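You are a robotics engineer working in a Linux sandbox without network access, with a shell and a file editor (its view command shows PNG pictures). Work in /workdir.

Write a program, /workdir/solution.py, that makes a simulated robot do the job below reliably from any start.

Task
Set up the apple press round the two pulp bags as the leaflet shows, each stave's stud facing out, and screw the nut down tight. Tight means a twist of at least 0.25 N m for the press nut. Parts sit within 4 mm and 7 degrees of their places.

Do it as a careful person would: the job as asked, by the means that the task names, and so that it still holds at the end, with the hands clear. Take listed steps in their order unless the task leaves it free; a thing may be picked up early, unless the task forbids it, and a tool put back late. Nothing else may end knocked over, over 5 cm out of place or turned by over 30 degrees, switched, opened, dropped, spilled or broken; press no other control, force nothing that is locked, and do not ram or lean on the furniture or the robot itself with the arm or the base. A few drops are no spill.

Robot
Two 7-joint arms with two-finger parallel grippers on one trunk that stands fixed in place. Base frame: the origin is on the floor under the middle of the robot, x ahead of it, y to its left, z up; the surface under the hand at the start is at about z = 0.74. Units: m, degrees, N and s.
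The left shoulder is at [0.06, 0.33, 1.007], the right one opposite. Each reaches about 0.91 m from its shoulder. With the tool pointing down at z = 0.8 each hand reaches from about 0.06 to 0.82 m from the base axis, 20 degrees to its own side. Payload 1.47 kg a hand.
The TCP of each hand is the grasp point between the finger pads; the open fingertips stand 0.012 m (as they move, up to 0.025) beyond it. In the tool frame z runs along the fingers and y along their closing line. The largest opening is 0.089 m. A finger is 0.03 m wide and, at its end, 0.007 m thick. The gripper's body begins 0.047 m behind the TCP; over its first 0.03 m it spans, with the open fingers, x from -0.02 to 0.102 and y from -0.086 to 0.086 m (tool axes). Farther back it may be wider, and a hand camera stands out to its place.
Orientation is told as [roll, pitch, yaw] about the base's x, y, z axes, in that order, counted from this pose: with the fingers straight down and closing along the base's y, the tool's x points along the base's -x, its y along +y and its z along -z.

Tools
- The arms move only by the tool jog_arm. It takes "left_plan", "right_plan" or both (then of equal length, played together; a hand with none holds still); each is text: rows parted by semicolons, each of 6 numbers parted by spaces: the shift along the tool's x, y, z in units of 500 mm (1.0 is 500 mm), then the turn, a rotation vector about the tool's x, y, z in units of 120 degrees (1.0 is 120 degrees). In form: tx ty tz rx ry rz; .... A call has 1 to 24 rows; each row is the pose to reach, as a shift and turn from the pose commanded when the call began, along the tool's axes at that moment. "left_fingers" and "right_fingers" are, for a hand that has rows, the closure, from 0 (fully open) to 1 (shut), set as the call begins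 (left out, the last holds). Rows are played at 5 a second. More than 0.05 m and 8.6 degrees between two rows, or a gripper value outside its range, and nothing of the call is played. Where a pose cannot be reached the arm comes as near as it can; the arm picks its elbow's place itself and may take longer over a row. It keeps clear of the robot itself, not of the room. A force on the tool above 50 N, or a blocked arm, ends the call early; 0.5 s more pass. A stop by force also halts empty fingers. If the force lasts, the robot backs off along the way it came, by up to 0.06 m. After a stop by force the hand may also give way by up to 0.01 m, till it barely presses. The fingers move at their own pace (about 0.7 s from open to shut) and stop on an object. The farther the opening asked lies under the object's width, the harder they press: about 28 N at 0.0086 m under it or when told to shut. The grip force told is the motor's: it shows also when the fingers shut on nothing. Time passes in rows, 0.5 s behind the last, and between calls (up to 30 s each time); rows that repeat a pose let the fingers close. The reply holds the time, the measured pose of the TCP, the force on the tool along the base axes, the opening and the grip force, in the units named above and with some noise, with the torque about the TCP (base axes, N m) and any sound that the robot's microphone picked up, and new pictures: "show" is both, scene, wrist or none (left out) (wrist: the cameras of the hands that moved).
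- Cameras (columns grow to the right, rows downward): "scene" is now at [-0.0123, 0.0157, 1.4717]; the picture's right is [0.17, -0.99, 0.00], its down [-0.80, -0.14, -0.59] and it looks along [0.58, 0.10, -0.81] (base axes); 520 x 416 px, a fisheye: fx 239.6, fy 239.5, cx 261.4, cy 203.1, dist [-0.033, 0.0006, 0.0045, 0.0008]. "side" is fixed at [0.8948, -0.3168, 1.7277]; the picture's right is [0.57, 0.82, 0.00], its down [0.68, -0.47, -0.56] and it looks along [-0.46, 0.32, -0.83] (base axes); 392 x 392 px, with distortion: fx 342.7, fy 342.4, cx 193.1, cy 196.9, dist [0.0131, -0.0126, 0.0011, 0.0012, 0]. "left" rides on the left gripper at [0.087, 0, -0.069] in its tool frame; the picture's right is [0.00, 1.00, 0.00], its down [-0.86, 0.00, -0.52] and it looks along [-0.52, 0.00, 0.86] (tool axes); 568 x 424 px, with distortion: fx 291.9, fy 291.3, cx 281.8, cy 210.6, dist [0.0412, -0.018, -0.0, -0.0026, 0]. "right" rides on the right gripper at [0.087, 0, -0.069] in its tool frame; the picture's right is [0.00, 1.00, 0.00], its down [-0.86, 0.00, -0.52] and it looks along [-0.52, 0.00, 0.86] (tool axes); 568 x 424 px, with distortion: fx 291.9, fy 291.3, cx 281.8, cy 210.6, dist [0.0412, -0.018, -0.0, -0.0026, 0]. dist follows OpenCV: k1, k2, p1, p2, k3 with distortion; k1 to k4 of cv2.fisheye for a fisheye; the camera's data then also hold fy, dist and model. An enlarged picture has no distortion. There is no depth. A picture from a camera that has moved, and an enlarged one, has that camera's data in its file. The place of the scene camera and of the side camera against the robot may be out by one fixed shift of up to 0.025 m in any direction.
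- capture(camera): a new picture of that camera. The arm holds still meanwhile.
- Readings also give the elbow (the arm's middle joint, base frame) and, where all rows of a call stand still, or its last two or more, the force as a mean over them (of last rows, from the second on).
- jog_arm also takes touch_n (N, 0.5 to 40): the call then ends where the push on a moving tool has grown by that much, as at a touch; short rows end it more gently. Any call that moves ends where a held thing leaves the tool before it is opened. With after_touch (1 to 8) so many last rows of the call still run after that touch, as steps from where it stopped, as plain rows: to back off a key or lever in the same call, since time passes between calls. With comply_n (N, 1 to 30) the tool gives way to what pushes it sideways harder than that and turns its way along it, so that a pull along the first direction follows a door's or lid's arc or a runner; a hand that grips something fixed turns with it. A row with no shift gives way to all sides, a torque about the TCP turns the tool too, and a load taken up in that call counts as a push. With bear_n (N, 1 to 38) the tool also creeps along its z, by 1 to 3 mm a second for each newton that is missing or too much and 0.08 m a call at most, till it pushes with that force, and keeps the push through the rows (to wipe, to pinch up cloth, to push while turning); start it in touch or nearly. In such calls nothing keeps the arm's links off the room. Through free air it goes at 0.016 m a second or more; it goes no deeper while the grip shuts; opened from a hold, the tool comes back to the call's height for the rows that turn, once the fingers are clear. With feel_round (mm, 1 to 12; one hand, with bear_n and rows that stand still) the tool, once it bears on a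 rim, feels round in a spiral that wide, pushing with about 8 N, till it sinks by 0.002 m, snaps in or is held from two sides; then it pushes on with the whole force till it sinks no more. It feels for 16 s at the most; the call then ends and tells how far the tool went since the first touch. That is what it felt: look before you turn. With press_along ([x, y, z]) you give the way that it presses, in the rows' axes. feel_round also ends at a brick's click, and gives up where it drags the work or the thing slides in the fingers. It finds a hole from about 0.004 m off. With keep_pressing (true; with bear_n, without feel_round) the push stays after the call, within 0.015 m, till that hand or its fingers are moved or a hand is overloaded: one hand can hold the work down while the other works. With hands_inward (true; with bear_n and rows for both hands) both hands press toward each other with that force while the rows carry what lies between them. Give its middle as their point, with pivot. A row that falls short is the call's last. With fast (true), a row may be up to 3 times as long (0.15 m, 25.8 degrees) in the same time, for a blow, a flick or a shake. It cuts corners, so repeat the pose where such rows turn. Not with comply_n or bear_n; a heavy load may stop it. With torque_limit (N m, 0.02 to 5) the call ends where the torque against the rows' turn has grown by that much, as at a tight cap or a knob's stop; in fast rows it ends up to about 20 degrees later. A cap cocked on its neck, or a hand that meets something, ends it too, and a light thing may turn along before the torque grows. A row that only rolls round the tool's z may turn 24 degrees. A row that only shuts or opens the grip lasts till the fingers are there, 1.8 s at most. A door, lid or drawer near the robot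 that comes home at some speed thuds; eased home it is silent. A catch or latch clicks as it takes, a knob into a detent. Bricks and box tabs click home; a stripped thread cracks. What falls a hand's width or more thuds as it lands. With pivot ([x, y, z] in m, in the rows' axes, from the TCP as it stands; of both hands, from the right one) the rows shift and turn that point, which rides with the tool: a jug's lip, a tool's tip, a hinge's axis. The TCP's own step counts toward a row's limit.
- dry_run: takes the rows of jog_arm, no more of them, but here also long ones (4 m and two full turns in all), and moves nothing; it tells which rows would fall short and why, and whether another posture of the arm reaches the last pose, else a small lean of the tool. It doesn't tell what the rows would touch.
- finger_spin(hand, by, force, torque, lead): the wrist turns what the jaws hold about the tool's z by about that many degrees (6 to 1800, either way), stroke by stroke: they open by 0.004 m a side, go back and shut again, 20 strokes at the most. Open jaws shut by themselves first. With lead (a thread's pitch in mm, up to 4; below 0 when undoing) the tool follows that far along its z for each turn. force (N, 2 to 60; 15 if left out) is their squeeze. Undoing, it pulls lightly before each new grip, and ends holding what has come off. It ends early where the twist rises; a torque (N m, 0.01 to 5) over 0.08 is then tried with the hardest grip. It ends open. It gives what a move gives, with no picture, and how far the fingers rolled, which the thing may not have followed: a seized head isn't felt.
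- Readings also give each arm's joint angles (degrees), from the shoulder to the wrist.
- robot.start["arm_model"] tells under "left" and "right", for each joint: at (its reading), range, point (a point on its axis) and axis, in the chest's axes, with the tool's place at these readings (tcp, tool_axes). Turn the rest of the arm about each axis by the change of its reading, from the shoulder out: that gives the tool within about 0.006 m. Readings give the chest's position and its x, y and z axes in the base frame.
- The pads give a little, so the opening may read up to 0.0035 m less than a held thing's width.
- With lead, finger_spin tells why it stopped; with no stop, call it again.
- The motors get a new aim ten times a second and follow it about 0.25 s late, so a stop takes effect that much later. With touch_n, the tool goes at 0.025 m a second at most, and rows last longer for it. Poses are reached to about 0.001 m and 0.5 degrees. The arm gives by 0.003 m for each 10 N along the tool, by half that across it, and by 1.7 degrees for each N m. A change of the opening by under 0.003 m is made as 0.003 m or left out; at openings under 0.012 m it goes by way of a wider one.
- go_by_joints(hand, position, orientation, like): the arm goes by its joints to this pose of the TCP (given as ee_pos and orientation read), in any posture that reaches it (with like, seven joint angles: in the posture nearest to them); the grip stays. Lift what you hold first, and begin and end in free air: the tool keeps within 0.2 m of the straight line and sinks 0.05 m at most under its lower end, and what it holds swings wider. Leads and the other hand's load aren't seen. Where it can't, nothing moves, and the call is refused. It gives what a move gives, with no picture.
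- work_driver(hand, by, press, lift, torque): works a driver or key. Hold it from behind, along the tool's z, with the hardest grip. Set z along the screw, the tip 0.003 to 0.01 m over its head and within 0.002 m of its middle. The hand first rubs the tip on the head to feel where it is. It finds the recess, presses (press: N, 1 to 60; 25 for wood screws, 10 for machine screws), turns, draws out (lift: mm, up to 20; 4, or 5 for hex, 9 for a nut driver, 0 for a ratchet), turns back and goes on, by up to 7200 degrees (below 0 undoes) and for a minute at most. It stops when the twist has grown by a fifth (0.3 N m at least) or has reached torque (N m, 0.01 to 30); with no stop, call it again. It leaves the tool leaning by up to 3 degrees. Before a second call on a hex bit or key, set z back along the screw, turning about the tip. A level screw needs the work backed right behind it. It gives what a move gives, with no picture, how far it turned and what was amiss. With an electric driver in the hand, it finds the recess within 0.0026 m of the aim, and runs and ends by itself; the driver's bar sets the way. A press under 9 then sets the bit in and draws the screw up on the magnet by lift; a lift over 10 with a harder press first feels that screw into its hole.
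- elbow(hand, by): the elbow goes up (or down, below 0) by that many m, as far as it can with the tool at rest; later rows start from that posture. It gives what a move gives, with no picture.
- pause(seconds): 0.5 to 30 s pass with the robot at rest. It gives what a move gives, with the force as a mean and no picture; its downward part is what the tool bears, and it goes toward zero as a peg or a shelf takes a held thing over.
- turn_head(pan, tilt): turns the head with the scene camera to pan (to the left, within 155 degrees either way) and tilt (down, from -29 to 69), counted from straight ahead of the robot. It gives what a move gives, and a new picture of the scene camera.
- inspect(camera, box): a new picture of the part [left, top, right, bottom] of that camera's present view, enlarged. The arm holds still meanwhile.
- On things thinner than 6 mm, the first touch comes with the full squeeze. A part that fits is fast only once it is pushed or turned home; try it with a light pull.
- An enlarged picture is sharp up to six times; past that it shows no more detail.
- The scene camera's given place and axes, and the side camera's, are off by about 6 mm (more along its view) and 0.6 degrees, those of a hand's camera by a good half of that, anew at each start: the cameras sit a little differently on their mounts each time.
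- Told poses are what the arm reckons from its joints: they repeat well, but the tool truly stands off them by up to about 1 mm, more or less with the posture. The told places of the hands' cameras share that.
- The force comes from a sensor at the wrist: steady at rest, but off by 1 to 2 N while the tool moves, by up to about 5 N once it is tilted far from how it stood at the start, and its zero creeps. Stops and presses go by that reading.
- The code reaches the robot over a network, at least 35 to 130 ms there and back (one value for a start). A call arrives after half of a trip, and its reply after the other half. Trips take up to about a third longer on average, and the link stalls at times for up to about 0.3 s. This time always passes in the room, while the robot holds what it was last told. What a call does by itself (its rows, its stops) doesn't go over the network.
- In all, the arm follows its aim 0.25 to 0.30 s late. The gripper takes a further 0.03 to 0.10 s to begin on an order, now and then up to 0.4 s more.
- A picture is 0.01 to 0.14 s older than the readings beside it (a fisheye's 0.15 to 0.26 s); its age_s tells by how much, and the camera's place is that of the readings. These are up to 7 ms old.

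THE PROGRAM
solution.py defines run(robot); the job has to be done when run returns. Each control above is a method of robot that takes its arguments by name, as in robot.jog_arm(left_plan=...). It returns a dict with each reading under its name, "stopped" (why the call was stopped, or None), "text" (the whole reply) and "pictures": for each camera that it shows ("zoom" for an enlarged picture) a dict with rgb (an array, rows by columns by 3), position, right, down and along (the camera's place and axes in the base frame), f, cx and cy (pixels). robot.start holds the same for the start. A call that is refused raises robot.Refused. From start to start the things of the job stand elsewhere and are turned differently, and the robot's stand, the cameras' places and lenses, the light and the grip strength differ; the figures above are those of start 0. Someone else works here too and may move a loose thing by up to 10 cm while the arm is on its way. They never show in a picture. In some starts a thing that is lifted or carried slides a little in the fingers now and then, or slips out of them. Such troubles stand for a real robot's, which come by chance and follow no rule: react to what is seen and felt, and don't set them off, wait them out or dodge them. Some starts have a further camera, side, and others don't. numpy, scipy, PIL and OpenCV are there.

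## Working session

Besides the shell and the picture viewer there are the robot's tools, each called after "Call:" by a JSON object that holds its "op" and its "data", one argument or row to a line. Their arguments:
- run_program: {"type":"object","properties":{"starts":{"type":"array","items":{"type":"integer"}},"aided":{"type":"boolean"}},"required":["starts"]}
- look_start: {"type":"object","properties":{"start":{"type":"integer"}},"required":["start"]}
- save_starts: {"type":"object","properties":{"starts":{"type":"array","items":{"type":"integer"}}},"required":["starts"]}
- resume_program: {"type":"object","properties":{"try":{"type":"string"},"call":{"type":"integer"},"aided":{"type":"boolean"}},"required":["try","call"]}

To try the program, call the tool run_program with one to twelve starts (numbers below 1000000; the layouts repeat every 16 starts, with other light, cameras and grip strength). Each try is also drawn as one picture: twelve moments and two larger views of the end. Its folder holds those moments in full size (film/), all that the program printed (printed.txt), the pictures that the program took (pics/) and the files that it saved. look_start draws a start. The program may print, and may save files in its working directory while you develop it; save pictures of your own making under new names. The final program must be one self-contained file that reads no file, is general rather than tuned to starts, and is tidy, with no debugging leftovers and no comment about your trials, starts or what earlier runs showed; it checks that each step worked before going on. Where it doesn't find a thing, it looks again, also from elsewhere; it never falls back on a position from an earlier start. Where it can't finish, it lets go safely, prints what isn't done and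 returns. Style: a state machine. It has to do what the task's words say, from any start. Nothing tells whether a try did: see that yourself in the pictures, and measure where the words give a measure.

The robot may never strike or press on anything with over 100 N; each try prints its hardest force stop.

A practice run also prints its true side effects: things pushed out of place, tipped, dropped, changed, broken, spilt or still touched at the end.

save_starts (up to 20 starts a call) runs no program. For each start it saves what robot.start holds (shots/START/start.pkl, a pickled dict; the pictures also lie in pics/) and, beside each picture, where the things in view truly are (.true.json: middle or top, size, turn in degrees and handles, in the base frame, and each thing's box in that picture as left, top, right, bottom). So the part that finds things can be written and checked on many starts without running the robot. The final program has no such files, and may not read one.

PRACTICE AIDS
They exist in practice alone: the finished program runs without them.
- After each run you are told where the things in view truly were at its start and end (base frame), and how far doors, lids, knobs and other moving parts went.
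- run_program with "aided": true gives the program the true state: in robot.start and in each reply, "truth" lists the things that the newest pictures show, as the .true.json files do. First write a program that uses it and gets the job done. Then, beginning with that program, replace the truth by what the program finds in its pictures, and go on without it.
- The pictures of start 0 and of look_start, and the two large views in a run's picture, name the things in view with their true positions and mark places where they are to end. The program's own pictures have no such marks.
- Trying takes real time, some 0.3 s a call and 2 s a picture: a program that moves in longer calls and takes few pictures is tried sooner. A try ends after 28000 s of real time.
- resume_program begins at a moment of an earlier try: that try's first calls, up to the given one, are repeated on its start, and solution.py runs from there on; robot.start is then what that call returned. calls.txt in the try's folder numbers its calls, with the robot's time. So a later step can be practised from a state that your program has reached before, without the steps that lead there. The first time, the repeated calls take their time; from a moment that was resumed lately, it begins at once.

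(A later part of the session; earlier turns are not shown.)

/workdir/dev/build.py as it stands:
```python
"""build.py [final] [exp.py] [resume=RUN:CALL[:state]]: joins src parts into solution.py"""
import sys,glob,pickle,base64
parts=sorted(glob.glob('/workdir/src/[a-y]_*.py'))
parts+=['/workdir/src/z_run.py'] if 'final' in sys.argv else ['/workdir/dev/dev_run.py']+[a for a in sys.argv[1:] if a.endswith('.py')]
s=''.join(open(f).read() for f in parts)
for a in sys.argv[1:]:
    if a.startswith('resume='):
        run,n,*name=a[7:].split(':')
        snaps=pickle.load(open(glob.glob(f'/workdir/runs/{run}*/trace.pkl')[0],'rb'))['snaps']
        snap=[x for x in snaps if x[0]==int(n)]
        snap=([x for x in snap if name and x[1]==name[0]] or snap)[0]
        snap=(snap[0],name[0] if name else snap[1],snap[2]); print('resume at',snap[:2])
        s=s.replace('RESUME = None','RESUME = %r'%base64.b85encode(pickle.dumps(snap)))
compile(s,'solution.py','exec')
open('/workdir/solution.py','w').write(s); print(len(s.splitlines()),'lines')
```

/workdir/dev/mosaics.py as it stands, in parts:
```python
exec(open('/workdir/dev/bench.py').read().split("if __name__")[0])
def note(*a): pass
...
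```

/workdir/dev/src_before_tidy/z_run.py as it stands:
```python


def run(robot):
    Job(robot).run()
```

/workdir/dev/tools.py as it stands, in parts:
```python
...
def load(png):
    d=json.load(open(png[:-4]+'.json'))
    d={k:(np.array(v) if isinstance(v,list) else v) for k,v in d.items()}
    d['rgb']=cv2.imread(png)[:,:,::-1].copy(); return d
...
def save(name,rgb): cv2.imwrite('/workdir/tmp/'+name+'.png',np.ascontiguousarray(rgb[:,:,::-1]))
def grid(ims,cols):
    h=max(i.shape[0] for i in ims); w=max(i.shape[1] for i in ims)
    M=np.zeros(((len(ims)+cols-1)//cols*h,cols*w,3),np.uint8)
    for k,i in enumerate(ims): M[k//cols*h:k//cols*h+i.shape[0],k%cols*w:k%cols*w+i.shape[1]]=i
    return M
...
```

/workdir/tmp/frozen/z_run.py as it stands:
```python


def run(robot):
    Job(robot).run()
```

Call:
{"op": "save_starts", "data": {
  "starts": [460,461,462,463,464,465,466,467,468,469,470,471,472,473,474,475,476,477,478,479]
}}

```text
shots/460: start.pkl, pics/000_scene.true.json, pics/000_right.true.json, pics/000_left.true.json, pics/000_side.true.json
shots/461: start.pkl, pics/000_scene.true.json, pics/000_right.true.json, pics/000_left.true.json, pics/000_side.true.json
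shots/462: start.pkl, pics/000_scene.true.json, pics/000_right.true.json, pics/000_left.true.json, pics/000_side.true.json
shots/463: start.pkl, pics/000_scene.true.json, pics/000_right.true.json, pics/000_left.true.json, pics/000_side.true.json
shots/464: start.pkl, pics/000_scene.true.json, pics/000_right.true.json, pics/000_left.true.json, pics/000_side.true.json
shots/465: start.pkl, pics/000_scene.true.json, pics/000_right.true.json, pics/000_left.true.json, pics/000_side.true.json
shots/466: start.pkl, pics/000_scene.true.json, pics/000_right.true.json, pics/000_left.true.json, pics/000_side.true.json
shots/467: start.pkl, pics/000_scene.true.json, pics/000_right.true.json, pics/000_left.true.json, pics/000_side.true.json
shots/468: start.pkl, pics/000_scene.true.json, pics/000_right.true.json, pics/000_left.true.json, pics/000_side.true.json
shots/469: start.pkl, pics/000_scene.true.json, pics/000_right.true.json, pics/000_left.true.json, pics/000_side.true.json
shots/470: start.pkl, pics/000_scene.true.json, pics/000_right.true.json, pics/000_left.true.json, pics/000_side.true.json
shots/471: start.pkl, pics/000_scene.true.json, pics/000_right.true.json, pics/000_left.true.json, pics/000_side.true.json
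shots/472: start.pkl, pics/000_scene.true.json, pics/000_right.true.json, pics/000_left.true.json, pics/000_side.true.json
shots/473: start.pkl, pics/000_scene.true.json, pics/000_right.true.json, pics/000_left.true.json, pics/000_side.true.json
shots/474: start.pkl, pics/000_scene.true.json, pics/000_right.true.json, pics/000_left.true.json, pics/000_side.true.json
shots/475: start.pkl, pics/000_scene.true.json, pics/000_right.true.json, pics/000_left.true.json, pics/000_side.true.json
shots/476: start.pkl, pics/000_scene.true.json, pics/000_right.true.json, pics/000_left.true.json, pics/000_side.true.json
shots/477: start.pkl, pics/000_scene.true.json, pics/000_right.true.json, pics/000_left.true.json, pics/000_side.true.json
shots/478: start.pkl, pics/000_scene.true.json, pics/000_right.true.json, pics/000_left.true.json, pics/000_side.true.json
shots/479: start.pkl, pics/000_scene.true.json, pics/000_right.true.json, pics/000_left.true.json, pics/000_side.true.json
```

Call:
{"op": "save_starts", "data": {
  "starts": [480,481,482,483,484,485,486,487,488,489,490,491,492,493,494,495,496,497,498,499]
}}

```text
shots/480: start.pkl, pics/000_scene.true.json, pics/000_right.true.json, pics/000_left.true.json, pics/000_side.true.json
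shots/481: start.pkl, pics/000_scene.true.json, pics/000_right.true.json, pics/000_left.true.json, pics/000_side.true.json
shots/482: start.pkl, pics/000_scene.true.json, pics/000_right.true.json, pics/000_left.true.json, pics/000_side.true.json
shots/483: start.pkl, pics/000_scene.true.json, pics/000_right.true.json, pics/000_left.true.json, pics/000_side.true.json
shots/484: start.pkl, pics/000_scene.true.json, pics/000_right.true.json, pics/000_left.true.json, pics/000_side.true.json
shots/485: start.pkl, pics/000_scene.true.json, pics/000_right.true.json, pics/000_left.true.json, pics/000_side.true.json
shots/486: start.pkl, pics/000_scene.true.json, pics/000_right.true.json, pics/000_left.true.json, pics/000_side.true.json
shots/487: start.pkl, pics/000_scene.true.json, pics/000_right.true.json, pics/000_left.true.json, pics/000_side.true.json
shots/488: start.pkl, pics/000_scene.true.json, pics/000_right.true.json, pics/000_left.true.json, pics/000_side.true.json
shots/489: start.pkl, pics/000_scene.true.json, pics/000_right.true.json, pics/000_left.true.json, pics/000_side.true.json
shots/490: start.pkl, pics/000_scene.true.json, pics/000_right.true.json, pics/000_left.true.json, pics/000_side.true.json
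shots/491: start.pkl, pics/000_scene.true.json, pics/000_right.true.json, pics/000_left.true.json, pics/000_side.true.json
shots/492: start.pkl, pics/000_scene.true.json, pics/000_right.true.json, pics/000_left.true.json, pics/000_side.true.json
shots/493: start.pkl, pics/000_scene.true.json, pics/000_right.true.json, pics/000_left.true.json, pics/000_side.true.json
shots/494: start.pkl, pics/000_scene.true.json, pics/000_right.true.json, pics/000_left.true.json, pics/000_side.true.json
shots/495: start.pkl, pics/000_scene.true.json, pics/000_right.true.json, pics/000_left.true.json, pics/000_side.true.json
shots/496: start.pkl, pics/000_scene.true.json, pics/000_right.true.json, pics/000_left.true.json, pics/000_side.true.json
shots/497: start.pkl, pics/000_scene.true.json, pics/000_right.true.json, pics/000_left.true.json, pics/000_side.true.json
shots/498: start.pkl, pics/000_scene.true.json, pics/000_right.true.json, pics/000_left.true.json, pics/000_side.true.json
shots/499: start.pkl, pics/000_scene.true.json, pics/000_right.true.json, pics/000_left.true.json, pics/000_side.true.json
```

```bash
cd /workdir && python3 - <<'EOF'
import sys; sys.path.insert(0,'/workdir/dev')
from tools import *
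ims=[]
for s in range(400,500):
    p=load(f'shots/{s}/pics/000_scene.png'); im=p['rgb']; h,w=im.shape[:2]
    im=im[int(h*.3):int(h*.72),int(w*.16):int(w*.84)]
    im=cv2.resize(im,(200,100),interpolation=cv2.INTER_AREA)
    cv2.putText(im,str(s),(2,12),0,.45,(0,255,255),1); ims.append(im)
save('a',grid(ims,10))
EOF
```

```text
(no output)
```

View /workdir/tmp/a.png

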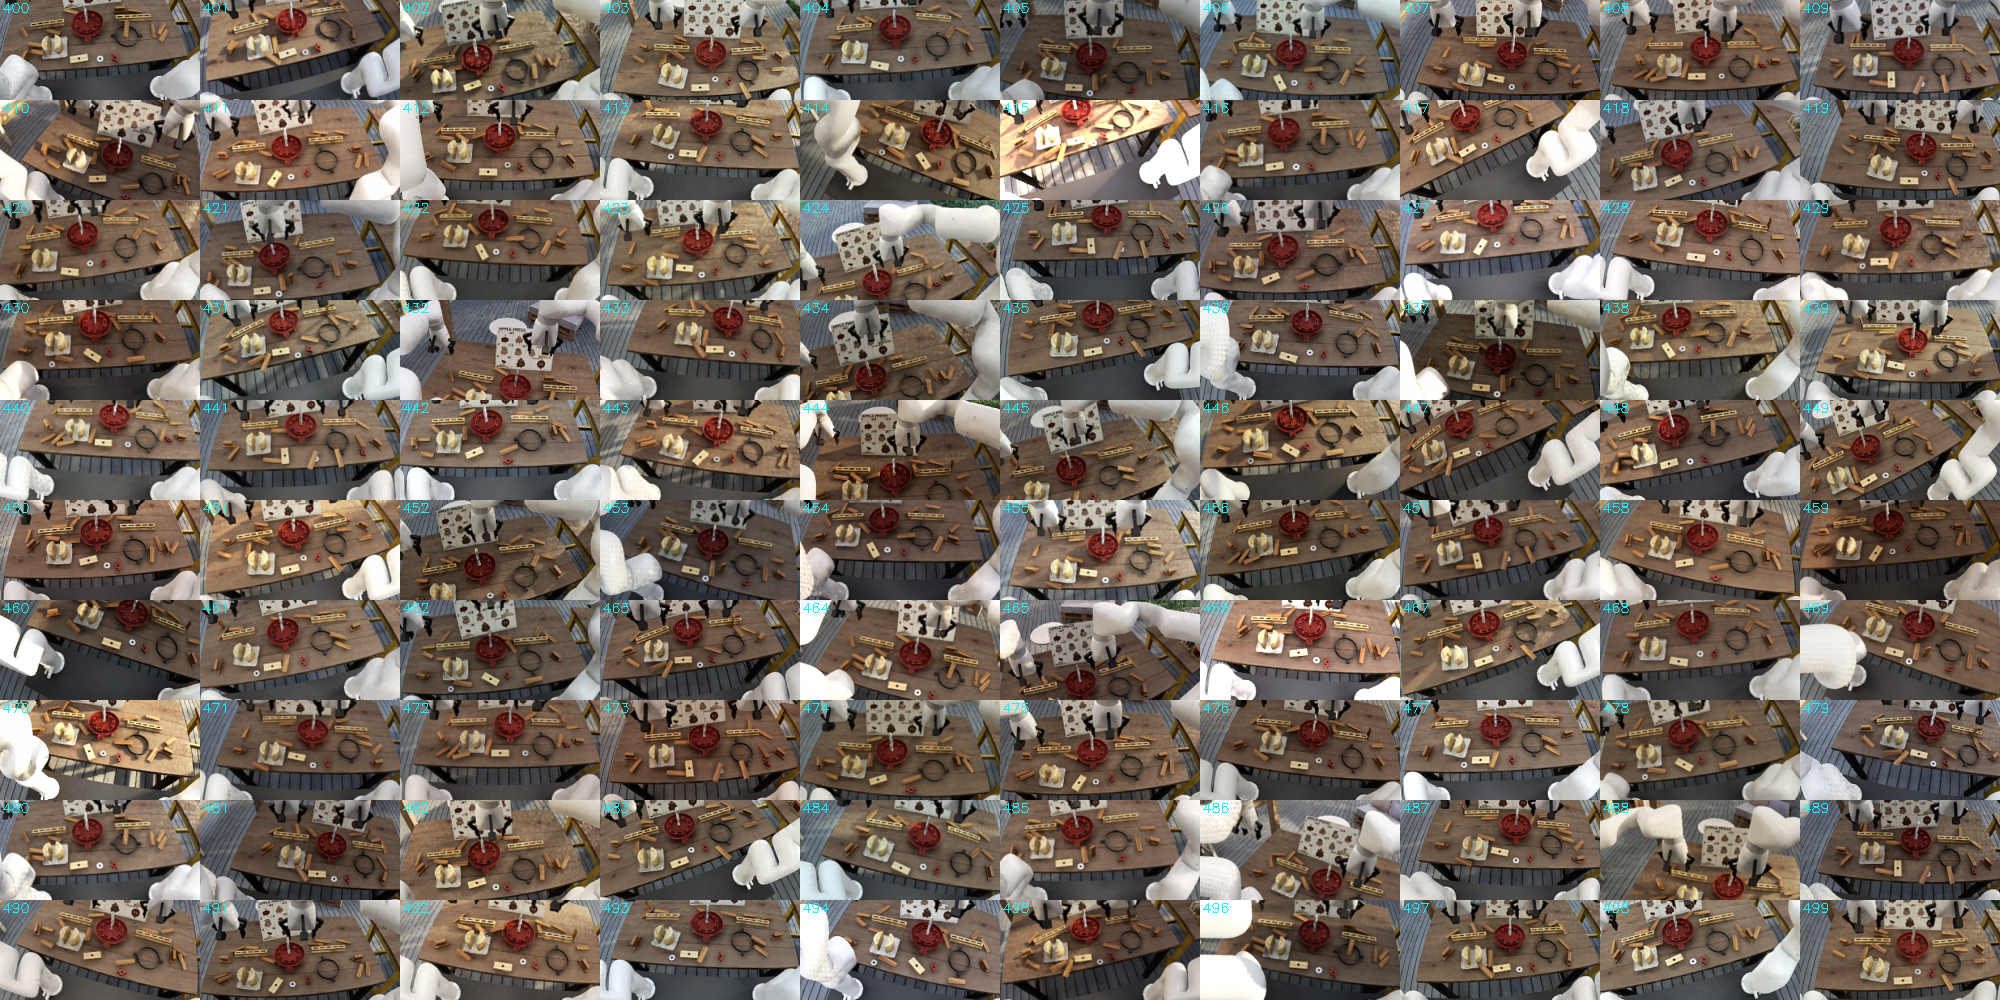

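```bash
cd /workdir && cat > tmp/exp_survey.py <<'EOF'


STOP_AFTER = lambda job, name: name == 'choose' or job.setbacks > 2
EOF
python3 dev/build.py tmp/exp_survey.py && python3 - <<'EOF'
import sys; sys.path.insert(0,'/workdir/dev')
from tools import *
ims=[]
for s in (401,402,410,411,414,415,417,423,431,437,438,439,443,446,449,451,455,464,466,467,470,484,492,495,403,427,428,458,482,488):
    for c in ('left','right'):
        im=load(f'shots/{s}/pics/000_{c}.png')['rgb']
        im=cv2.resize(im,(200,150),interpolation=cv2.INTER_AREA)
        cv2.putText(im,str(s),(2,12),0,.45,(0,255,255),1); ims.append(im)
save('a',grid(ims,10))
EOF
```

```text
2598 lines
```

View /workdir/tmp/a.png

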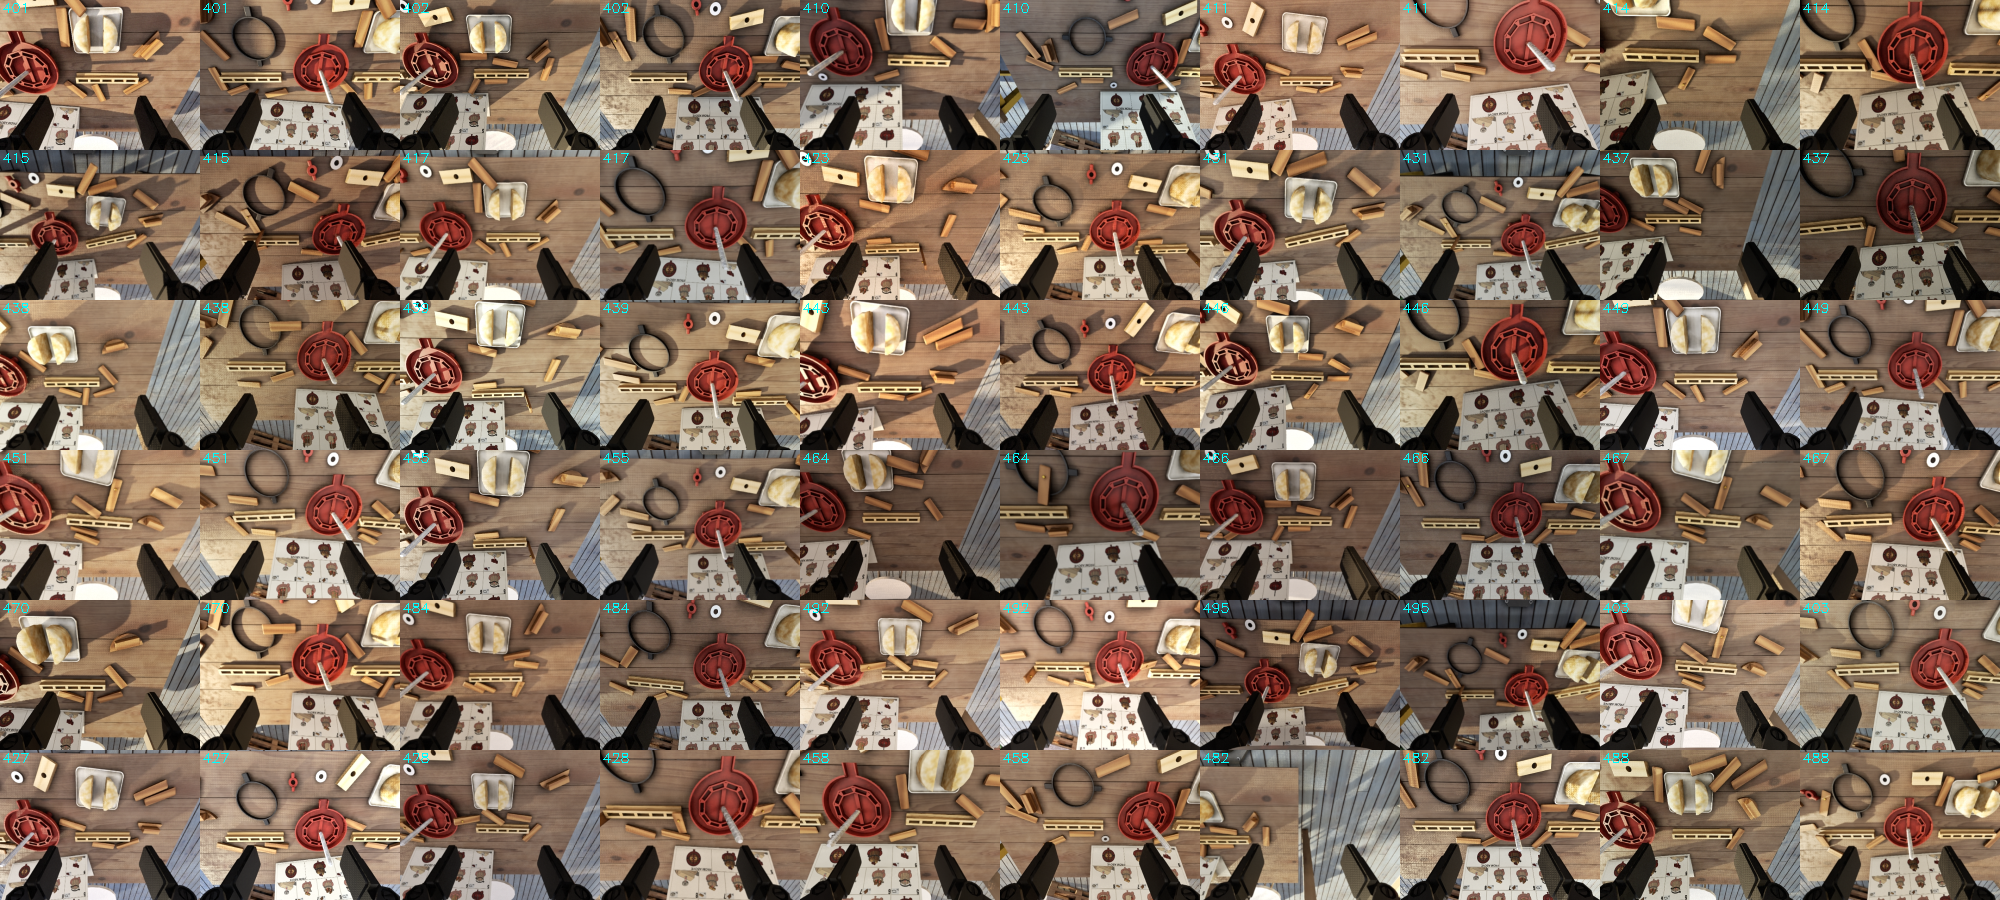

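Call:
{"op": "run_program", "data": {
  "starts": [401,402,410,414,415,423,431,439,443,446,470,492],
  "aided": false
}}

```text
start 401: the program ran to its end; ended at 65 s after 45 calls; force stops 0; side effects: none; picture: runs/047_start401/film.png
truly, at the start (base frame, m): pulp bag middle [0.412, 0.179, 0.784], turned 91.0 degrees; half plate middle [0.463, 0.322, 0.761], turned 53.0 degrees; pulp bag middle [0.413, 0.097, 0.784], turned -89.0 degrees; half plate middle [0.343, -0.463, 0.761], turned 67.0 degrees; stave middle [0.651, 0.045, 0.746], turned 136.0 degrees; stave middle [0.321, 0.063, 0.752], turned -47.0 degrees; stave middle [0.671, 0.148, 0.746], turned -69.0 degrees; stave middle [0.402, 0.034, 0.746], turned 88.0 degrees; stave middle [0.631, 0.307, 0.748], turned 39.0 degrees; stave middle [0.457, -0.481, 0.746], turned 123.0 degrees; stave middle [0.68, -0.289, 0.746], turned -162.0 degrees; stave middle [0.657, -0.462, 0.746], turned -155.0 degrees; stave middle [0.674, -0.382, 0.796], turned 135.0 degrees; stave middle [0.599, -0.524, 0.746], turned 99.0 degrees; press hoop middle [0.435, -0.335, 0.748], turned 0.0 degrees; bridge block middle [0.325, -0.027, 0.752], turned 95.0 degrees
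truly, at the end (base frame, m): pulp bag middle [0.412, 0.179, 0.784], turned 91.0 degrees; half plate middle [0.463, 0.322, 0.761], turned 53.0 degrees; pulp bag middle [0.413, 0.097, 0.784], turned -89.0 degrees; half plate middle [0.343, -0.463, 0.761], turned 67.0 degrees; stave middle [0.651, 0.045, 0.746], turned 136.0 degrees; stave middle [0.321, 0.063, 0.752], turned -47.0 degrees; stave middle [0.671, 0.148, 0.746], turned -69.0 degrees; stave middle [0.402, 0.034, 0.746], turned 88.0 degrees; stave middle [0.631, 0.307, 0.748], turned 39.0 degrees; stave middle [0.457, -0.481, 0.746], turned 123.0 degrees; stave middle [0.68, -0.289, 0.746], turned -162.0 degrees; stave middle [0.657, -0.462, 0.746], turned -155.0 degrees; stave middle [0.674, -0.382, 0.796], turned 135.0 degrees; stave middle [0.599, -0.524, 0.746], turned 99.0 degrees; press hoop middle [0.435, -0.335, 0.748], turned 0.0 degrees; bridge block middle [0.325, -0.027, 0.752], turned 95.0 degrees

start 402: the program ran to its end; ended at 68 s after 45 calls; force stops 0; side effects: none; picture: runs/047_start402/film.png
truly, at the start (base frame, m): pulp bag middle [0.37, 0.276, 0.784], turned 90.0 degrees; half plate middle [0.441, 0.439, 0.761], turned 47.0 degrees; pulp bag middle [0.37, 0.194, 0.784], turned -90.0 degrees; half plate middle [0.359, -0.445, 0.761], turned -83.0 degrees; stave middle [0.453, 0.162, 0.746], turned -1.0 degrees; stave middle [0.609, 0.145, 0.751], turned -119.0 degrees; stave middle [0.581, 0.253, 0.746], turned -1.0 degrees; stave middle [0.521, 0.489, 0.746], turned 83.0 degrees; stave middle [0.484, 0.297, 0.746], turned -13.0 degrees; stave middle [0.404, -0.399, 0.748], turned 99.0 degrees; stave middle [0.368, -0.517, 0.746], turned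 44.0 degrees; stave middle [0.327, -0.331, 0.746], turned -107.0 degrees; stave middle [0.619, -0.088, 0.746], turned -146.0 degrees; stave middle [0.62, -0.196, 0.746], turned -8.0 degrees; press hoop middle [0.369, -0.228, 0.748], turned 3.0 degrees; bridge block middle [0.311, 0.056, 0.752], turned -78.0 degrees
truly, at the end (base frame, m): pulp bag middle [0.37, 0.276, 0.784], turned 90.0 degrees; half plate middle [0.441, 0.439, 0.761], turned 47.0 degrees; pulp bag middle [0.37, 0.194, 0.784], turned -90.0 degrees; half plate middle [0.359, -0.445, 0.761], turned -83.0 degrees; stave middle [0.453, 0.162, 0.746], turned -1.0 degrees; stave middle [0.609, 0.145, 0.751], turned -119.0 degrees; stave middle [0.581, 0.253, 0.746], turned -1.0 degrees; stave middle [0.521, 0.489, 0.746], turned 83.0 degrees; stave middle [0.484, 0.297, 0.746], turned -13.0 degrees; stave middle [0.404, -0.399, 0.748], turned 99.0 degrees; stave middle [0.368, -0.517, 0.746], turned 44.0 degrees; stave middle [0.327, -0.331, 0.746], turned -107.0 degrees; stave middle [0.619, -0.088, 0.746], turned -146.0 degrees; stave middle [0.62, -0.196, 0.746], turned -8.0 degrees; press hoop middle [0.369, -0.228, 0.748], turned 3.0 degrees; bridge block middle [0.311, 0.056, 0.752], turned -78.0 degrees

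start 410: the program ran to its end; ended at 68 s after 49 calls; force stops 0; side effects: none; picture: runs/047_start410/film.png
truly, at the start (base frame, m): pulp bag middle [0.37, 0.376, 0.784], turned 90.0 degrees; half plate middle [0.372, 0.615, 0.761], turned 113.0 degrees; pulp bag middle [0.37, 0.294, 0.784], turned -90.0 degrees; half plate middle [0.437, -0.329, 0.761], turned -86.0 degrees; stave middle [0.439, 0.24, 0.746], turned -81.0 degrees; stave middle [0.485, 0.47, 0.747], turned 145.0 degrees; stave middle [0.402, 0.541, 0.746], turned -4.0 degrees; stave middle [0.291, 0.483, 0.746], turned -8.0 degrees; stave middle [0.609, 0.242, 0.746], turned 16.0 degrees; stave middle [0.317, -0.03, 0.746], turned 21.0 degrees; stave middle [0.415, -0.405, 0.746], turned 118.0 degrees; stave middle [0.636, -0.287, 0.746], turned 26.0 degrees; stave middle [0.492, -0.385, 0.746], turned -30.0 degrees; stave middle [0.585, -0.152, 0.746], turned -2.0 degrees; press hoop middle [0.382, -0.164, 0.748], turned 88.0 degrees; bridge block middle [0.297, 0.165, 0.752], turned -66.0 degrees
truly, at the end (base frame, m): pulp bag middle [0.37, 0.376, 0.784], turned 90.0 degrees; half plate middle [0.372, 0.615, 0.761], turned 113.0 degrees; pulp bag middle [0.37, 0.294, 0.784], turned -90.0 degrees; half plate middle [0.437, -0.329, 0.761], turned -86.0 degrees; stave middle [0.439, 0.24, 0.746], turned -81.0 degrees; stave middle [0.485, 0.47, 0.747], turned 145.0 degrees; stave middle [0.402, 0.541, 0.746], turned -4.0 degrees; stave middle [0.291, 0.483, 0.746], turned -8.0 degrees; stave middle [0.609, 0.242, 0.746], turned 16.0 degrees; stave middle [0.317, -0.03, 0.746], turned 21.0 degrees; stave middle [0.415, -0.405, 0.746], turned 118.0 degrees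; stave middle [0.636, -0.287, 0.746], turned 26.0 degrees; stave middle [0.492, -0.385, 0.746], turned -30.0 degrees; stave middle [0.585, -0.152, 0.746], turned -2.0 degrees; press hoop middle [0.382, -0.164, 0.748], turned 88.0 degrees; bridge block middle [0.297, 0.165, 0.752], turned -66.0 degrees

start 414: the program ran to its end; ended at 68 s after 45 calls; force stops 0; side effects: none; picture: runs/047_start414/film.png
truly, at the start (base frame, m): pulp bag middle [0.37, 0.276, 0.784], turned 90.0 degrees; half plate middle [0.334, 0.468, 0.761], turned 163.0 degrees; pulp bag middle [0.37, 0.194, 0.784], turned -90.0 degrees; half plate middle [0.386, -0.415, 0.761], turned 126.0 degrees; stave middle [0.276, 0.187, 0.746], turned 168.0 degrees; stave middle [0.457, 0.327, 0.746], turned -5.0 degrees; stave middle [0.57, 0.471, 0.746], turned -2.0 degrees; stave middle [0.659, 0.341, 0.748], turned -118.0 degrees; stave middle [0.501, 0.462, 0.746], turned -29.0 degrees; stave middle [0.505, -0.135, 0.746], turned 115.0 degrees; stave middle [0.251, -0.229, 0.746], turned -175.0 degrees; stave middle [0.586, -0.09, 0.746], turned 170.0 degrees; stave middle [0.617, -0.359, 0.746], turned -124.0 degrees; stave middle [0.55, -0.438, 0.746], turned 123.0 degrees; press hoop middle [0.385, -0.235, 0.748], turned 0.0 degrees; bridge block middle [0.286, 0.021, 0.752], turned 53.0 degrees
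truly, at the end (base frame, m): pulp bag middle [0.37, 0.276, 0.784], turned 90.0 degrees; half plate middle [0.334, 0.468, 0.761], turned 163.0 degrees; pulp bag middle [0.37, 0.194, 0.784], turned -90.0 degrees; half plate middle [0.386, -0.415, 0.761], turned 126.0 degrees; stave middle [0.276, 0.187, 0.746], turned 168.0 degrees; stave middle [0.457, 0.327, 0.746], turned -5.0 degrees; stave middle [0.57, 0.471, 0.746], turned -2.0 degrees; stave middle [0.659, 0.341, 0.748], turned -118.0 degrees; stave middle [0.501, 0.462, 0.746], turned -29.0 degrees; stave middle [0.505, -0.135, 0.746], turned 115.0 degrees; stave middle [0.251, -0.229, 0.746], turned -175.0 degrees; stave middle [0.586, -0.09, 0.746], turned 170.0 degrees; stave middle [0.617, -0.359, 0.746], turned -124.0 degrees; stave middle [0.55, -0.438, 0.746], turned 123.0 degrees; press hoop middle [0.385, -0.235, 0.748], turned 0.0 degrees; bridge block middle [0.286, 0.021, 0.752], turned 53.0 degrees

start 415: the program ran to its end; ended at 68 s after 46 calls; force stops 0; side effects: none; picture: runs/047_start415/film.png
truly, at the start (base frame, m): pulp bag middle [0.472, 0.213, 0.784], turned 85.0 degrees; half plate middle [0.508, 0.381, 0.761], turned 12.0 degrees; pulp bag middle [0.465, 0.132, 0.784], turned -95.0 degrees; half plate middle [0.456, -0.541, 0.761], turned -144.0 degrees; stave middle [0.367, 0.16, 0.749], turned -162.0 degrees; stave middle [0.631, 0.342, 0.746], turned -125.0 degrees; stave middle [0.413, 0.337, 0.746], turned 148.0 degrees; stave middle [0.34, 0.103, 0.745], turned 58.0 degrees; stave middle [0.715, -0.139, 0.746], turned -12.0 degrees; stave middle [0.425, -0.187, 0.746], turned 155.0 degrees; stave middle [0.54, -0.478, 0.746], turned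 -39.0 degrees; stave middle [0.544, -0.4, 0.748], turned 106.0 degrees; stave middle [0.689, -0.413, 0.748], turned 16.0 degrees; stave middle [0.595, -0.368, 0.796], turned -20.0 degrees; press hoop middle [0.442, -0.328, 0.748], turned -24.0 degrees; bridge block middle [0.378, 0.005, 0.752], turned -95.0 degrees
truly, at the end (base frame, m): pulp bag middle [0.472, 0.213, 0.784], turned 85.0 degrees; half plate middle [0.508, 0.381, 0.761], turned 12.0 degrees; pulp bag middle [0.465, 0.132, 0.784], turned -95.0 degrees; half plate middle [0.456, -0.541, 0.761], turned -144.0 degrees; stave middle [0.367, 0.16, 0.749], turned -162.0 degrees; stave middle [0.631, 0.342, 0.746], turned -125.0 degrees; stave middle [0.413, 0.337, 0.746], turned 148.0 degrees; stave middle [0.34, 0.103, 0.745], turned 58.0 degrees; stave middle [0.715, -0.139, 0.746], turned -12.0 degrees; stave middle [0.425, -0.187, 0.746], turned 155.0 degrees; stave middle [0.54, -0.478, 0.746], turned -39.0 degrees; stave middle [0.544, -0.4, 0.748], turned 106.0 degrees; stave middle [0.689, -0.413, 0.748], turned 16.0 degrees; stave middle [0.595, -0.368, 0.796], turned -20.0 degrees; press hoop middle [0.442, -0.328, 0.748], turned -24.0 degrees; bridge block middle [0.378, 0.005, 0.752], turned -95.0 degrees

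start 423: the program ran to its end; ended at 65 s after 45 calls; force stops 0; side effects: none; picture: runs/047_start423/film.png
truly, at the start (base frame, m): pulp bag middle [0.374, 0.24, 0.784], turned 87.0 degrees; half plate middle [0.382, 0.429, 0.761], turned 172.0 degrees; pulp bag middle [0.37, 0.159, 0.784], turned -93.0 degrees; half plate middle [0.324, -0.478, 0.761], turned -172.0 degrees; stave middle [0.676, 0.328, 0.796], turned 15.0 degrees; stave middle [0.287, 0.255, 0.749], turned -15.0 degrees; stave middle [0.455, 0.134, 0.746], turned 169.0 degrees; stave middle [0.544, 0.426, 0.746], turned -95.0 degrees; stave middle [0.623, 0.132, 0.746], turned -171.0 degrees; stave middle [0.629, -0.173, 0.746], turned -113.0 degrees; stave middle [0.54, -0.411, 0.746], turned 170.0 degrees; stave middle [0.436, -0.506, 0.746], turned 38.0 degrees; stave middle [0.675, -0.276, 0.746], turned -162.0 degrees; stave middle [0.475, -0.412, 0.746], turned -18.0 degrees; press hoop middle [0.431, -0.289, 0.748], turned 2.0 degrees; bridge block middle [0.357, 0.045, 0.752], turned -100.0 degrees
truly, at the end (base frame, m): pulp bag middle [0.374, 0.24, 0.784], turned 87.0 degrees; half plate middle [0.382, 0.429, 0.761], turned 172.0 degrees; pulp bag middle [0.37, 0.159, 0.784], turned -93.0 degrees; half plate middle [0.324, -0.478, 0.761], turned -172.0 degrees; stave middle [0.676, 0.328, 0.796], turned 15.0 degrees; stave middle [0.287, 0.255, 0.749], turned -15.0 degrees; stave middle [0.455, 0.134, 0.746], turned 169.0 degrees; stave middle [0.544, 0.426, 0.746], turned -95.0 degrees; stave middle [0.623, 0.132, 0.746], turned -171.0 degrees; stave middle [0.629, -0.173, 0.746], turned -113.0 degrees; stave middle [0.54, -0.411, 0.746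], turned 170.0 degrees; stave middle [0.436, -0.506, 0.746], turned 38.0 degrees; stave middle [0.675, -0.276, 0.746], turned -162.0 degrees; stave middle [0.475, -0.412, 0.746], turned -18.0 degrees; press hoop middle [0.431, -0.289, 0.748], turned 2.0 degrees; bridge block middle [0.357, 0.045, 0.752], turned -100.0 degrees

start 431: the program ran to its end; ended at 67 s after 45 calls; force stops 0; side effects: none; picture: runs/047_start431/film.png
truly, at the start (base frame, m): pulp bag middle [0.472, 0.213, 0.784], turned 85.0 degrees; half plate middle [0.508, 0.382, 0.761], turned 12.0 degrees; pulp bag middle [0.465, 0.132, 0.784], turned -95.0 degrees; half plate middle [0.456, -0.541, 0.761], turned -144.0 degrees; stave middle [0.367, 0.16, 0.749], turned -162.0 degrees; stave middle [0.631, 0.342, 0.746], turned -125.0 degrees; stave middle [0.412, 0.337, 0.746], turned 148.0 degrees; stave middle [0.34, 0.103, 0.745], turned 58.0 degrees; stave middle [0.715, -0.138, 0.746], turned -12.0 degrees; stave middle [0.425, -0.187, 0.746], turned 155.0 degrees; stave middle [0.54, -0.478, 0.746], turned -39.0 degrees; stave middle [0.544, -0.4, 0.748], turned 106.0 degrees; stave middle [0.689, -0.413, 0.748], turned 16.0 degrees; stave middle [0.595, -0.367, 0.796], turned -20.0 degrees; press hoop middle [0.442, -0.328, 0.748], turned -24.0 degrees; bridge block middle [0.378, 0.005, 0.752], turned -95.0 degrees
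truly, at the end (base frame, m): pulp bag middle [0.472, 0.213, 0.784], turned 85.0 degrees; half plate middle [0.508, 0.382, 0.761], turned 12.0 degrees; pulp bag middle [0.465, 0.132, 0.784], turned -95.0 degrees; half plate middle [0.456, -0.541, 0.761], turned -144.0 degrees; stave middle [0.367, 0.16, 0.749], turned -162.0 degrees; stave middle [0.631, 0.342, 0.746], turned -125.0 degrees; stave middle [0.412, 0.337, 0.746], turned 148.0 degrees; stave middle [0.34, 0.103, 0.745], turned 58.0 degrees; stave middle [0.715, -0.138, 0.746], turned -12.0 degrees; stave middle [0.425, -0.187, 0.746], turned 155.0 degrees; stave middle [0.54, -0.478, 0.746], turned -39.0 degrees; stave middle [0.544, -0.4, 0.748], turned 106.0 degrees; stave middle [0.689, -0.413, 0.748], turned 16.0 degrees; stave middle [0.595, -0.367, 0.796], turned -20.0 degrees; press hoop middle [0.442, -0.328, 0.748], turned -24.0 degrees; bridge block middle [0.378, 0.005, 0.752], turned -95.0 degrees

start 439: the program ran to its end; ended at 67 s after 45 calls; force stops 0; side effects: none; picture: runs/047_start439/film.png
truly, at the start (base frame, m): pulp bag middle [0.374, 0.24, 0.784], turned 87.0 degrees; half plate middle [0.382, 0.429, 0.761], turned 172.0 degrees; pulp bag middle [0.37, 0.159, 0.784], turned -93.0 degrees; half plate middle [0.324, -0.478, 0.761], turned -172.0 degrees; stave middle [0.676, 0.328, 0.796], turned 15.0 degrees; stave middle [0.287, 0.255, 0.749], turned -15.0 degrees; stave middle [0.455, 0.134, 0.746], turned 169.0 degrees; stave middle [0.544, 0.426, 0.746], turned -95.0 degrees; stave middle [0.623, 0.132, 0.746], turned -171.0 degrees; stave middle [0.629, -0.173, 0.746], turned -113.0 degrees; stave middle [0.54, -0.411, 0.746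], turned 170.0 degrees; stave middle [0.436, -0.506, 0.746], turned 38.0 degrees; stave middle [0.675, -0.276, 0.746], turned -162.0 degrees; stave middle [0.475, -0.412, 0.746], turned -18.0 degrees; press hoop middle [0.431, -0.289, 0.748], turned 2.0 degrees; bridge block middle [0.357, 0.045, 0.752], turned -100.0 degrees
truly, at the end (base frame, m): pulp bag middle [0.374, 0.24, 0.784], turned 87.0 degrees; half plate middle [0.382, 0.429, 0.761], turned 172.0 degrees; pulp bag middle [0.37, 0.159, 0.784], turned -93.0 degrees; half plate middle [0.324, -0.478, 0.761], turned -172.0 degrees; stave middle [0.676, 0.328, 0.796], turned 15.0 degrees; stave middle [0.287, 0.255, 0.749], turned -15.0 degrees; stave middle [0.455, 0.134, 0.746], turned 169.0 degrees; stave middle [0.544, 0.426, 0.746], turned -95.0 degrees; stave middle [0.623, 0.132, 0.746], turned -171.0 degrees; stave middle [0.629, -0.173, 0.746], turned -113.0 degrees; stave middle [0.54, -0.411, 0.746], turned 170.0 degrees; stave middle [0.436, -0.506, 0.746], turned 38.0 degrees; stave middle [0.675, -0.276, 0.746], turned -162.0 degrees; stave middle [0.475, -0.412, 0.746], turned -18.0 degrees; press hoop middle [0.431, -0.289, 0.748], turned 2.0 degrees; bridge block middle [0.357, 0.045, 0.752], turned -100.0 degrees

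start 443: the program ran to its end; ended at 68 s after 45 calls; force stops 0; side effects: none; picture: runs/047_start443/film.png
truly, at the start (base frame, m): pulp bag middle [0.383, 0.302, 0.784], turned 84.0 degrees; half plate middle [0.54, 0.482, 0.761], turned -5.0 degrees; pulp bag middle [0.375, 0.221, 0.784], turned -96.0 degrees; half plate middle [0.48, -0.476, 0.761], turned -174.0 degrees; stave middle [0.381, 0.448, 0.746], turned -153.0 degrees; stave middle [0.403, 0.489, 0.746], turned 21.0 degrees; stave middle [0.631, 0.402, 0.748], turned 23.0 degrees; stave middle [0.525, 0.149, 0.746], turned -24.0 degrees; stave middle [0.641, 0.285, 0.746], turned -14.0 degrees; stave middle [0.639, -0.193, 0.747], turned -13.0 degrees; stave middle [0.655, -0.42, 0.746], turned -25.0 degrees; stave middle [0.384, -0.46, 0.746], turned 56.0 degrees; stave middle [0.389, -0.527, 0.746], turned 71.0 degrees; stave middle [0.669, -0.254, 0.746], turned 170.0 degrees; press hoop middle [0.427, -0.242, 0.748], turned 12.0 degrees; bridge block middle [0.33, 0.086, 0.752], turned -33.0 degrees
truly, at the end (base frame, m): pulp bag middle [0.383, 0.302, 0.784], turned 84.0 degrees; half plate middle [0.54, 0.482, 0.761], turned -5.0 degrees; pulp bag middle [0.375, 0.221, 0.784], turned -96.0 degrees; half plate middle [0.48, -0.476, 0.761], turned -174.0 degrees; stave middle [0.381, 0.448, 0.746], turned -153.0 degrees; stave middle [0.403, 0.489, 0.746], turned 21.0 degrees; stave middle [0.631, 0.402, 0.748], turned 23.0 degrees; stave middle [0.525, 0.149, 0.746], turned -24.0 degrees; stave middle [0.641, 0.285, 0.746], turned -14.0 degrees; stave middle [0.639, -0.193, 0.747], turned -13.0 degrees; stave middle [0.655, -0.42, 0.746], turned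 -25.0 degrees; stave middle [0.384, -0.46, 0.746], turned 56.0 degrees; stave middle [0.389, -0.527, 0.746], turned 71.0 degrees; stave middle [0.669, -0.254, 0.746], turned 170.0 degrees; press hoop middle [0.427, -0.242, 0.748], turned 12.0 degrees; bridge block middle [0.33, 0.086, 0.752], turned -33.0 degrees

start 446: the program ran to its end; ended at 62 s after 45 calls; force stops 0; side effects: none; picture: runs/047_start446/film.png
truly, at the start (base frame, m): pulp bag middle [0.37, 0.276, 0.784], turned 90.0 degrees; half plate middle [0.334, 0.468, 0.761], turned 163.0 degrees; pulp bag middle [0.37, 0.194, 0.784], turned -90.0 degrees; half plate middle [0.386, -0.415, 0.761], turned 126.0 degrees; stave middle [0.276, 0.187, 0.746], turned 168.0 degrees; stave middle [0.457, 0.327, 0.746], turned -5.0 degrees; stave middle [0.57, 0.471, 0.746], turned -2.0 degrees; stave middle [0.659, 0.341, 0.748], turned -118.0 degrees; stave middle [0.501, 0.462, 0.746], turned -29.0 degrees; stave middle [0.505, -0.135, 0.746], turned 115.0 degrees; stave middle [0.251, -0.229, 0.746], turned -175.0 degrees; stave middle [0.586, -0.09, 0.746], turned 170.0 degrees; stave middle [0.617, -0.359, 0.746], turned -124.0 degrees; stave middle [0.55, -0.438, 0.746], turned 123.0 degrees; press hoop middle [0.385, -0.235, 0.748], turned 0.0 degrees; bridge block middle [0.286, 0.021, 0.752], turned 53.0 degrees
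truly, at the end (base frame, m): pulp bag middle [0.37, 0.276, 0.784], turned 90.0 degrees; half plate middle [0.334, 0.468, 0.761], turned 163.0 degrees; pulp bag middle [0.37, 0.194, 0.784], turned -90.0 degrees; half plate middle [0.386, -0.415, 0.761], turned 126.0 degrees; stave middle [0.276, 0.187, 0.746], turned 168.0 degrees; stave middle [0.457, 0.327, 0.746], turned -5.0 degrees; stave middle [0.57, 0.471, 0.746], turned -2.0 degrees; stave middle [0.659, 0.341, 0.748], turned -118.0 degrees; stave middle [0.501, 0.462, 0.746], turned -29.0 degrees; stave middle [0.505, -0.135, 0.746], turned 115.0 degrees; stave middle [0.251, -0.229, 0.746], turned -175.0 degrees; stave middle [0.586, -0.09, 0.746], turned 170.0 degrees; stave middle [0.617, -0.359, 0.746], turned -124.0 degrees; stave middle [0.55, -0.438, 0.746], turned 123.0 degrees; press hoop middle [0.385, -0.235, 0.748], turned 0.0 degrees; bridge block middle [0.286, 0.021, 0.752], turned 53.0 degrees

start 470: the program ran to its end; ended at 68 s after 46 calls; force stops 0; side effects: none; picture: runs/047_start470/film.png
truly, at the start (base frame, m): pulp bag middle [0.42, 0.376, 0.784], turned 90.0 degrees; half plate middle [0.418, 0.563, 0.761], turned -166.0 degrees; pulp bag middle [0.42, 0.294, 0.784], turned -90.0 degrees; half plate middle [0.412, -0.337, 0.761], turned -18.0 degrees; stave middle [0.554, 0.546, 0.746], turned 131.0 degrees; stave middle [0.654, 0.527, 0.746], turned -153.0 degrees; stave middle [0.682, 0.435, 0.746], turned 82.0 degrees; stave middle [0.487, 0.23, 0.746], turned 138.0 degrees; stave middle [0.652, 0.361, 0.746], turned -27.0 degrees; stave middle [0.508, -0.375, 0.746], turned -137.0 degrees; stave middle [0.687, -0.242, 0.746], turned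 179.0 degrees; stave middle [0.424, -0.042, 0.754], turned -179.0 degrees; stave middle [0.639, -0.074, 0.746], turned 18.0 degrees; stave middle [0.379, -0.239, 0.746], turned 59.0 degrees; press hoop middle [0.435, -0.135, 0.748], turned 0.0 degrees; bridge block middle [0.325, 0.149, 0.752], turned -147.0 degrees
truly, at the end (base frame, m): pulp bag middle [0.42, 0.376, 0.784], turned 90.0 degrees; half plate middle [0.418, 0.563, 0.761], turned -166.0 degrees; pulp bag middle [0.42, 0.294, 0.784], turned -90.0 degrees; half plate middle [0.412, -0.337, 0.761], turned -18.0 degrees; stave middle [0.554, 0.546, 0.746], turned 131.0 degrees; stave middle [0.654, 0.527, 0.746], turned -153.0 degrees; stave middle [0.682, 0.435, 0.746], turned 82.0 degrees; stave middle [0.487, 0.23, 0.746], turned 138.0 degrees; stave middle [0.652, 0.361, 0.746], turned -27.0 degrees; stave middle [0.508, -0.375, 0.746], turned -137.0 degrees; stave middle [0.687, -0.242, 0.746], turned 179.0 degrees; stave middle [0.424, -0.042, 0.754], turned -179.0 degrees; stave middle [0.639, -0.074, 0.746], turned 18.0 degrees; stave middle [0.379, -0.239, 0.746], turned 59.0 degrees; press hoop middle [0.435, -0.135, 0.748], turned 0.0 degrees; bridge block middle [0.325, 0.149, 0.752], turned -147.0 degrees

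start 492: the program ran to its end; ended at 68 s after 45 calls; force stops 0; side effects: none; picture: runs/047_start492/film.png
truly, at the start (base frame, m): pulp bag middle [0.39, 0.289, 0.784], turned 89.0 degrees; half plate middle [0.35, 0.485, 0.761], turned 26.0 degrees; pulp bag middle [0.388, 0.208, 0.784], turned -91.0 degrees; half plate middle [0.335, -0.458, 0.761], turned -56.0 degrees; stave middle [0.5, 0.364, 0.746], turned 173.0 degrees; stave middle [0.585, 0.435, 0.746], turned 54.0 degrees; stave middle [0.494, 0.247, 0.754], turned 142.0 degrees; stave middle [0.498, 0.139, 0.777], turned 171.0 degrees; stave middle [0.3, 0.309, 0.749], turned -25.0 degrees; stave middle [0.602, -0.296, 0.746], turned 161.0 degrees; stave middle [0.558, -0.139, 0.768], turned 93.0 degrees; stave middle [0.465, -0.466, 0.746], turned -170.0 degrees; stave middle [0.529, -0.381, 0.796], turned 179.0 degrees; stave middle [0.618, -0.164, 0.748], turned 165.0 degrees; press hoop middle [0.353, -0.263, 0.748], turned 0.0 degrees; bridge block middle [0.262, 0.063, 0.752], turned -90.0 degrees
truly, at the end (base frame, m): pulp bag middle [0.39, 0.289, 0.784], turned 89.0 degrees; half plate middle [0.35, 0.485, 0.761], turned 26.0 degrees; pulp bag middle [0.388, 0.208, 0.784], turned -91.0 degrees; half plate middle [0.335, -0.458, 0.761], turned -56.0 degrees; stave middle [0.5, 0.364, 0.746], turned 173.0 degrees; stave middle [0.585, 0.435, 0.746], turned 54.0 degrees; stave middle [0.494, 0.247, 0.754], turned 142.0 degrees; stave middle [0.498, 0.139, 0.777], turned 171.0 degrees; stave middle [0.3, 0.309, 0.749], turned -25.0 degrees; stave middle [0.602, -0.296, 0.746], turned 161.0 degrees; stave middle [0.558, -0.139, 0.768], turned 93.0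 degrees; stave middle [0.465, -0.466, 0.746], turned -170.0 degrees; stave middle [0.529, -0.381, 0.796], turned 179.0 degrees; stave middle [0.618, -0.164, 0.748], turned 165.0 degrees; press hoop middle [0.353, -0.263, 0.748], turned 0.0 degrees; bridge block middle [0.262, 0.063, 0.752], turned -90.0 degrees
```

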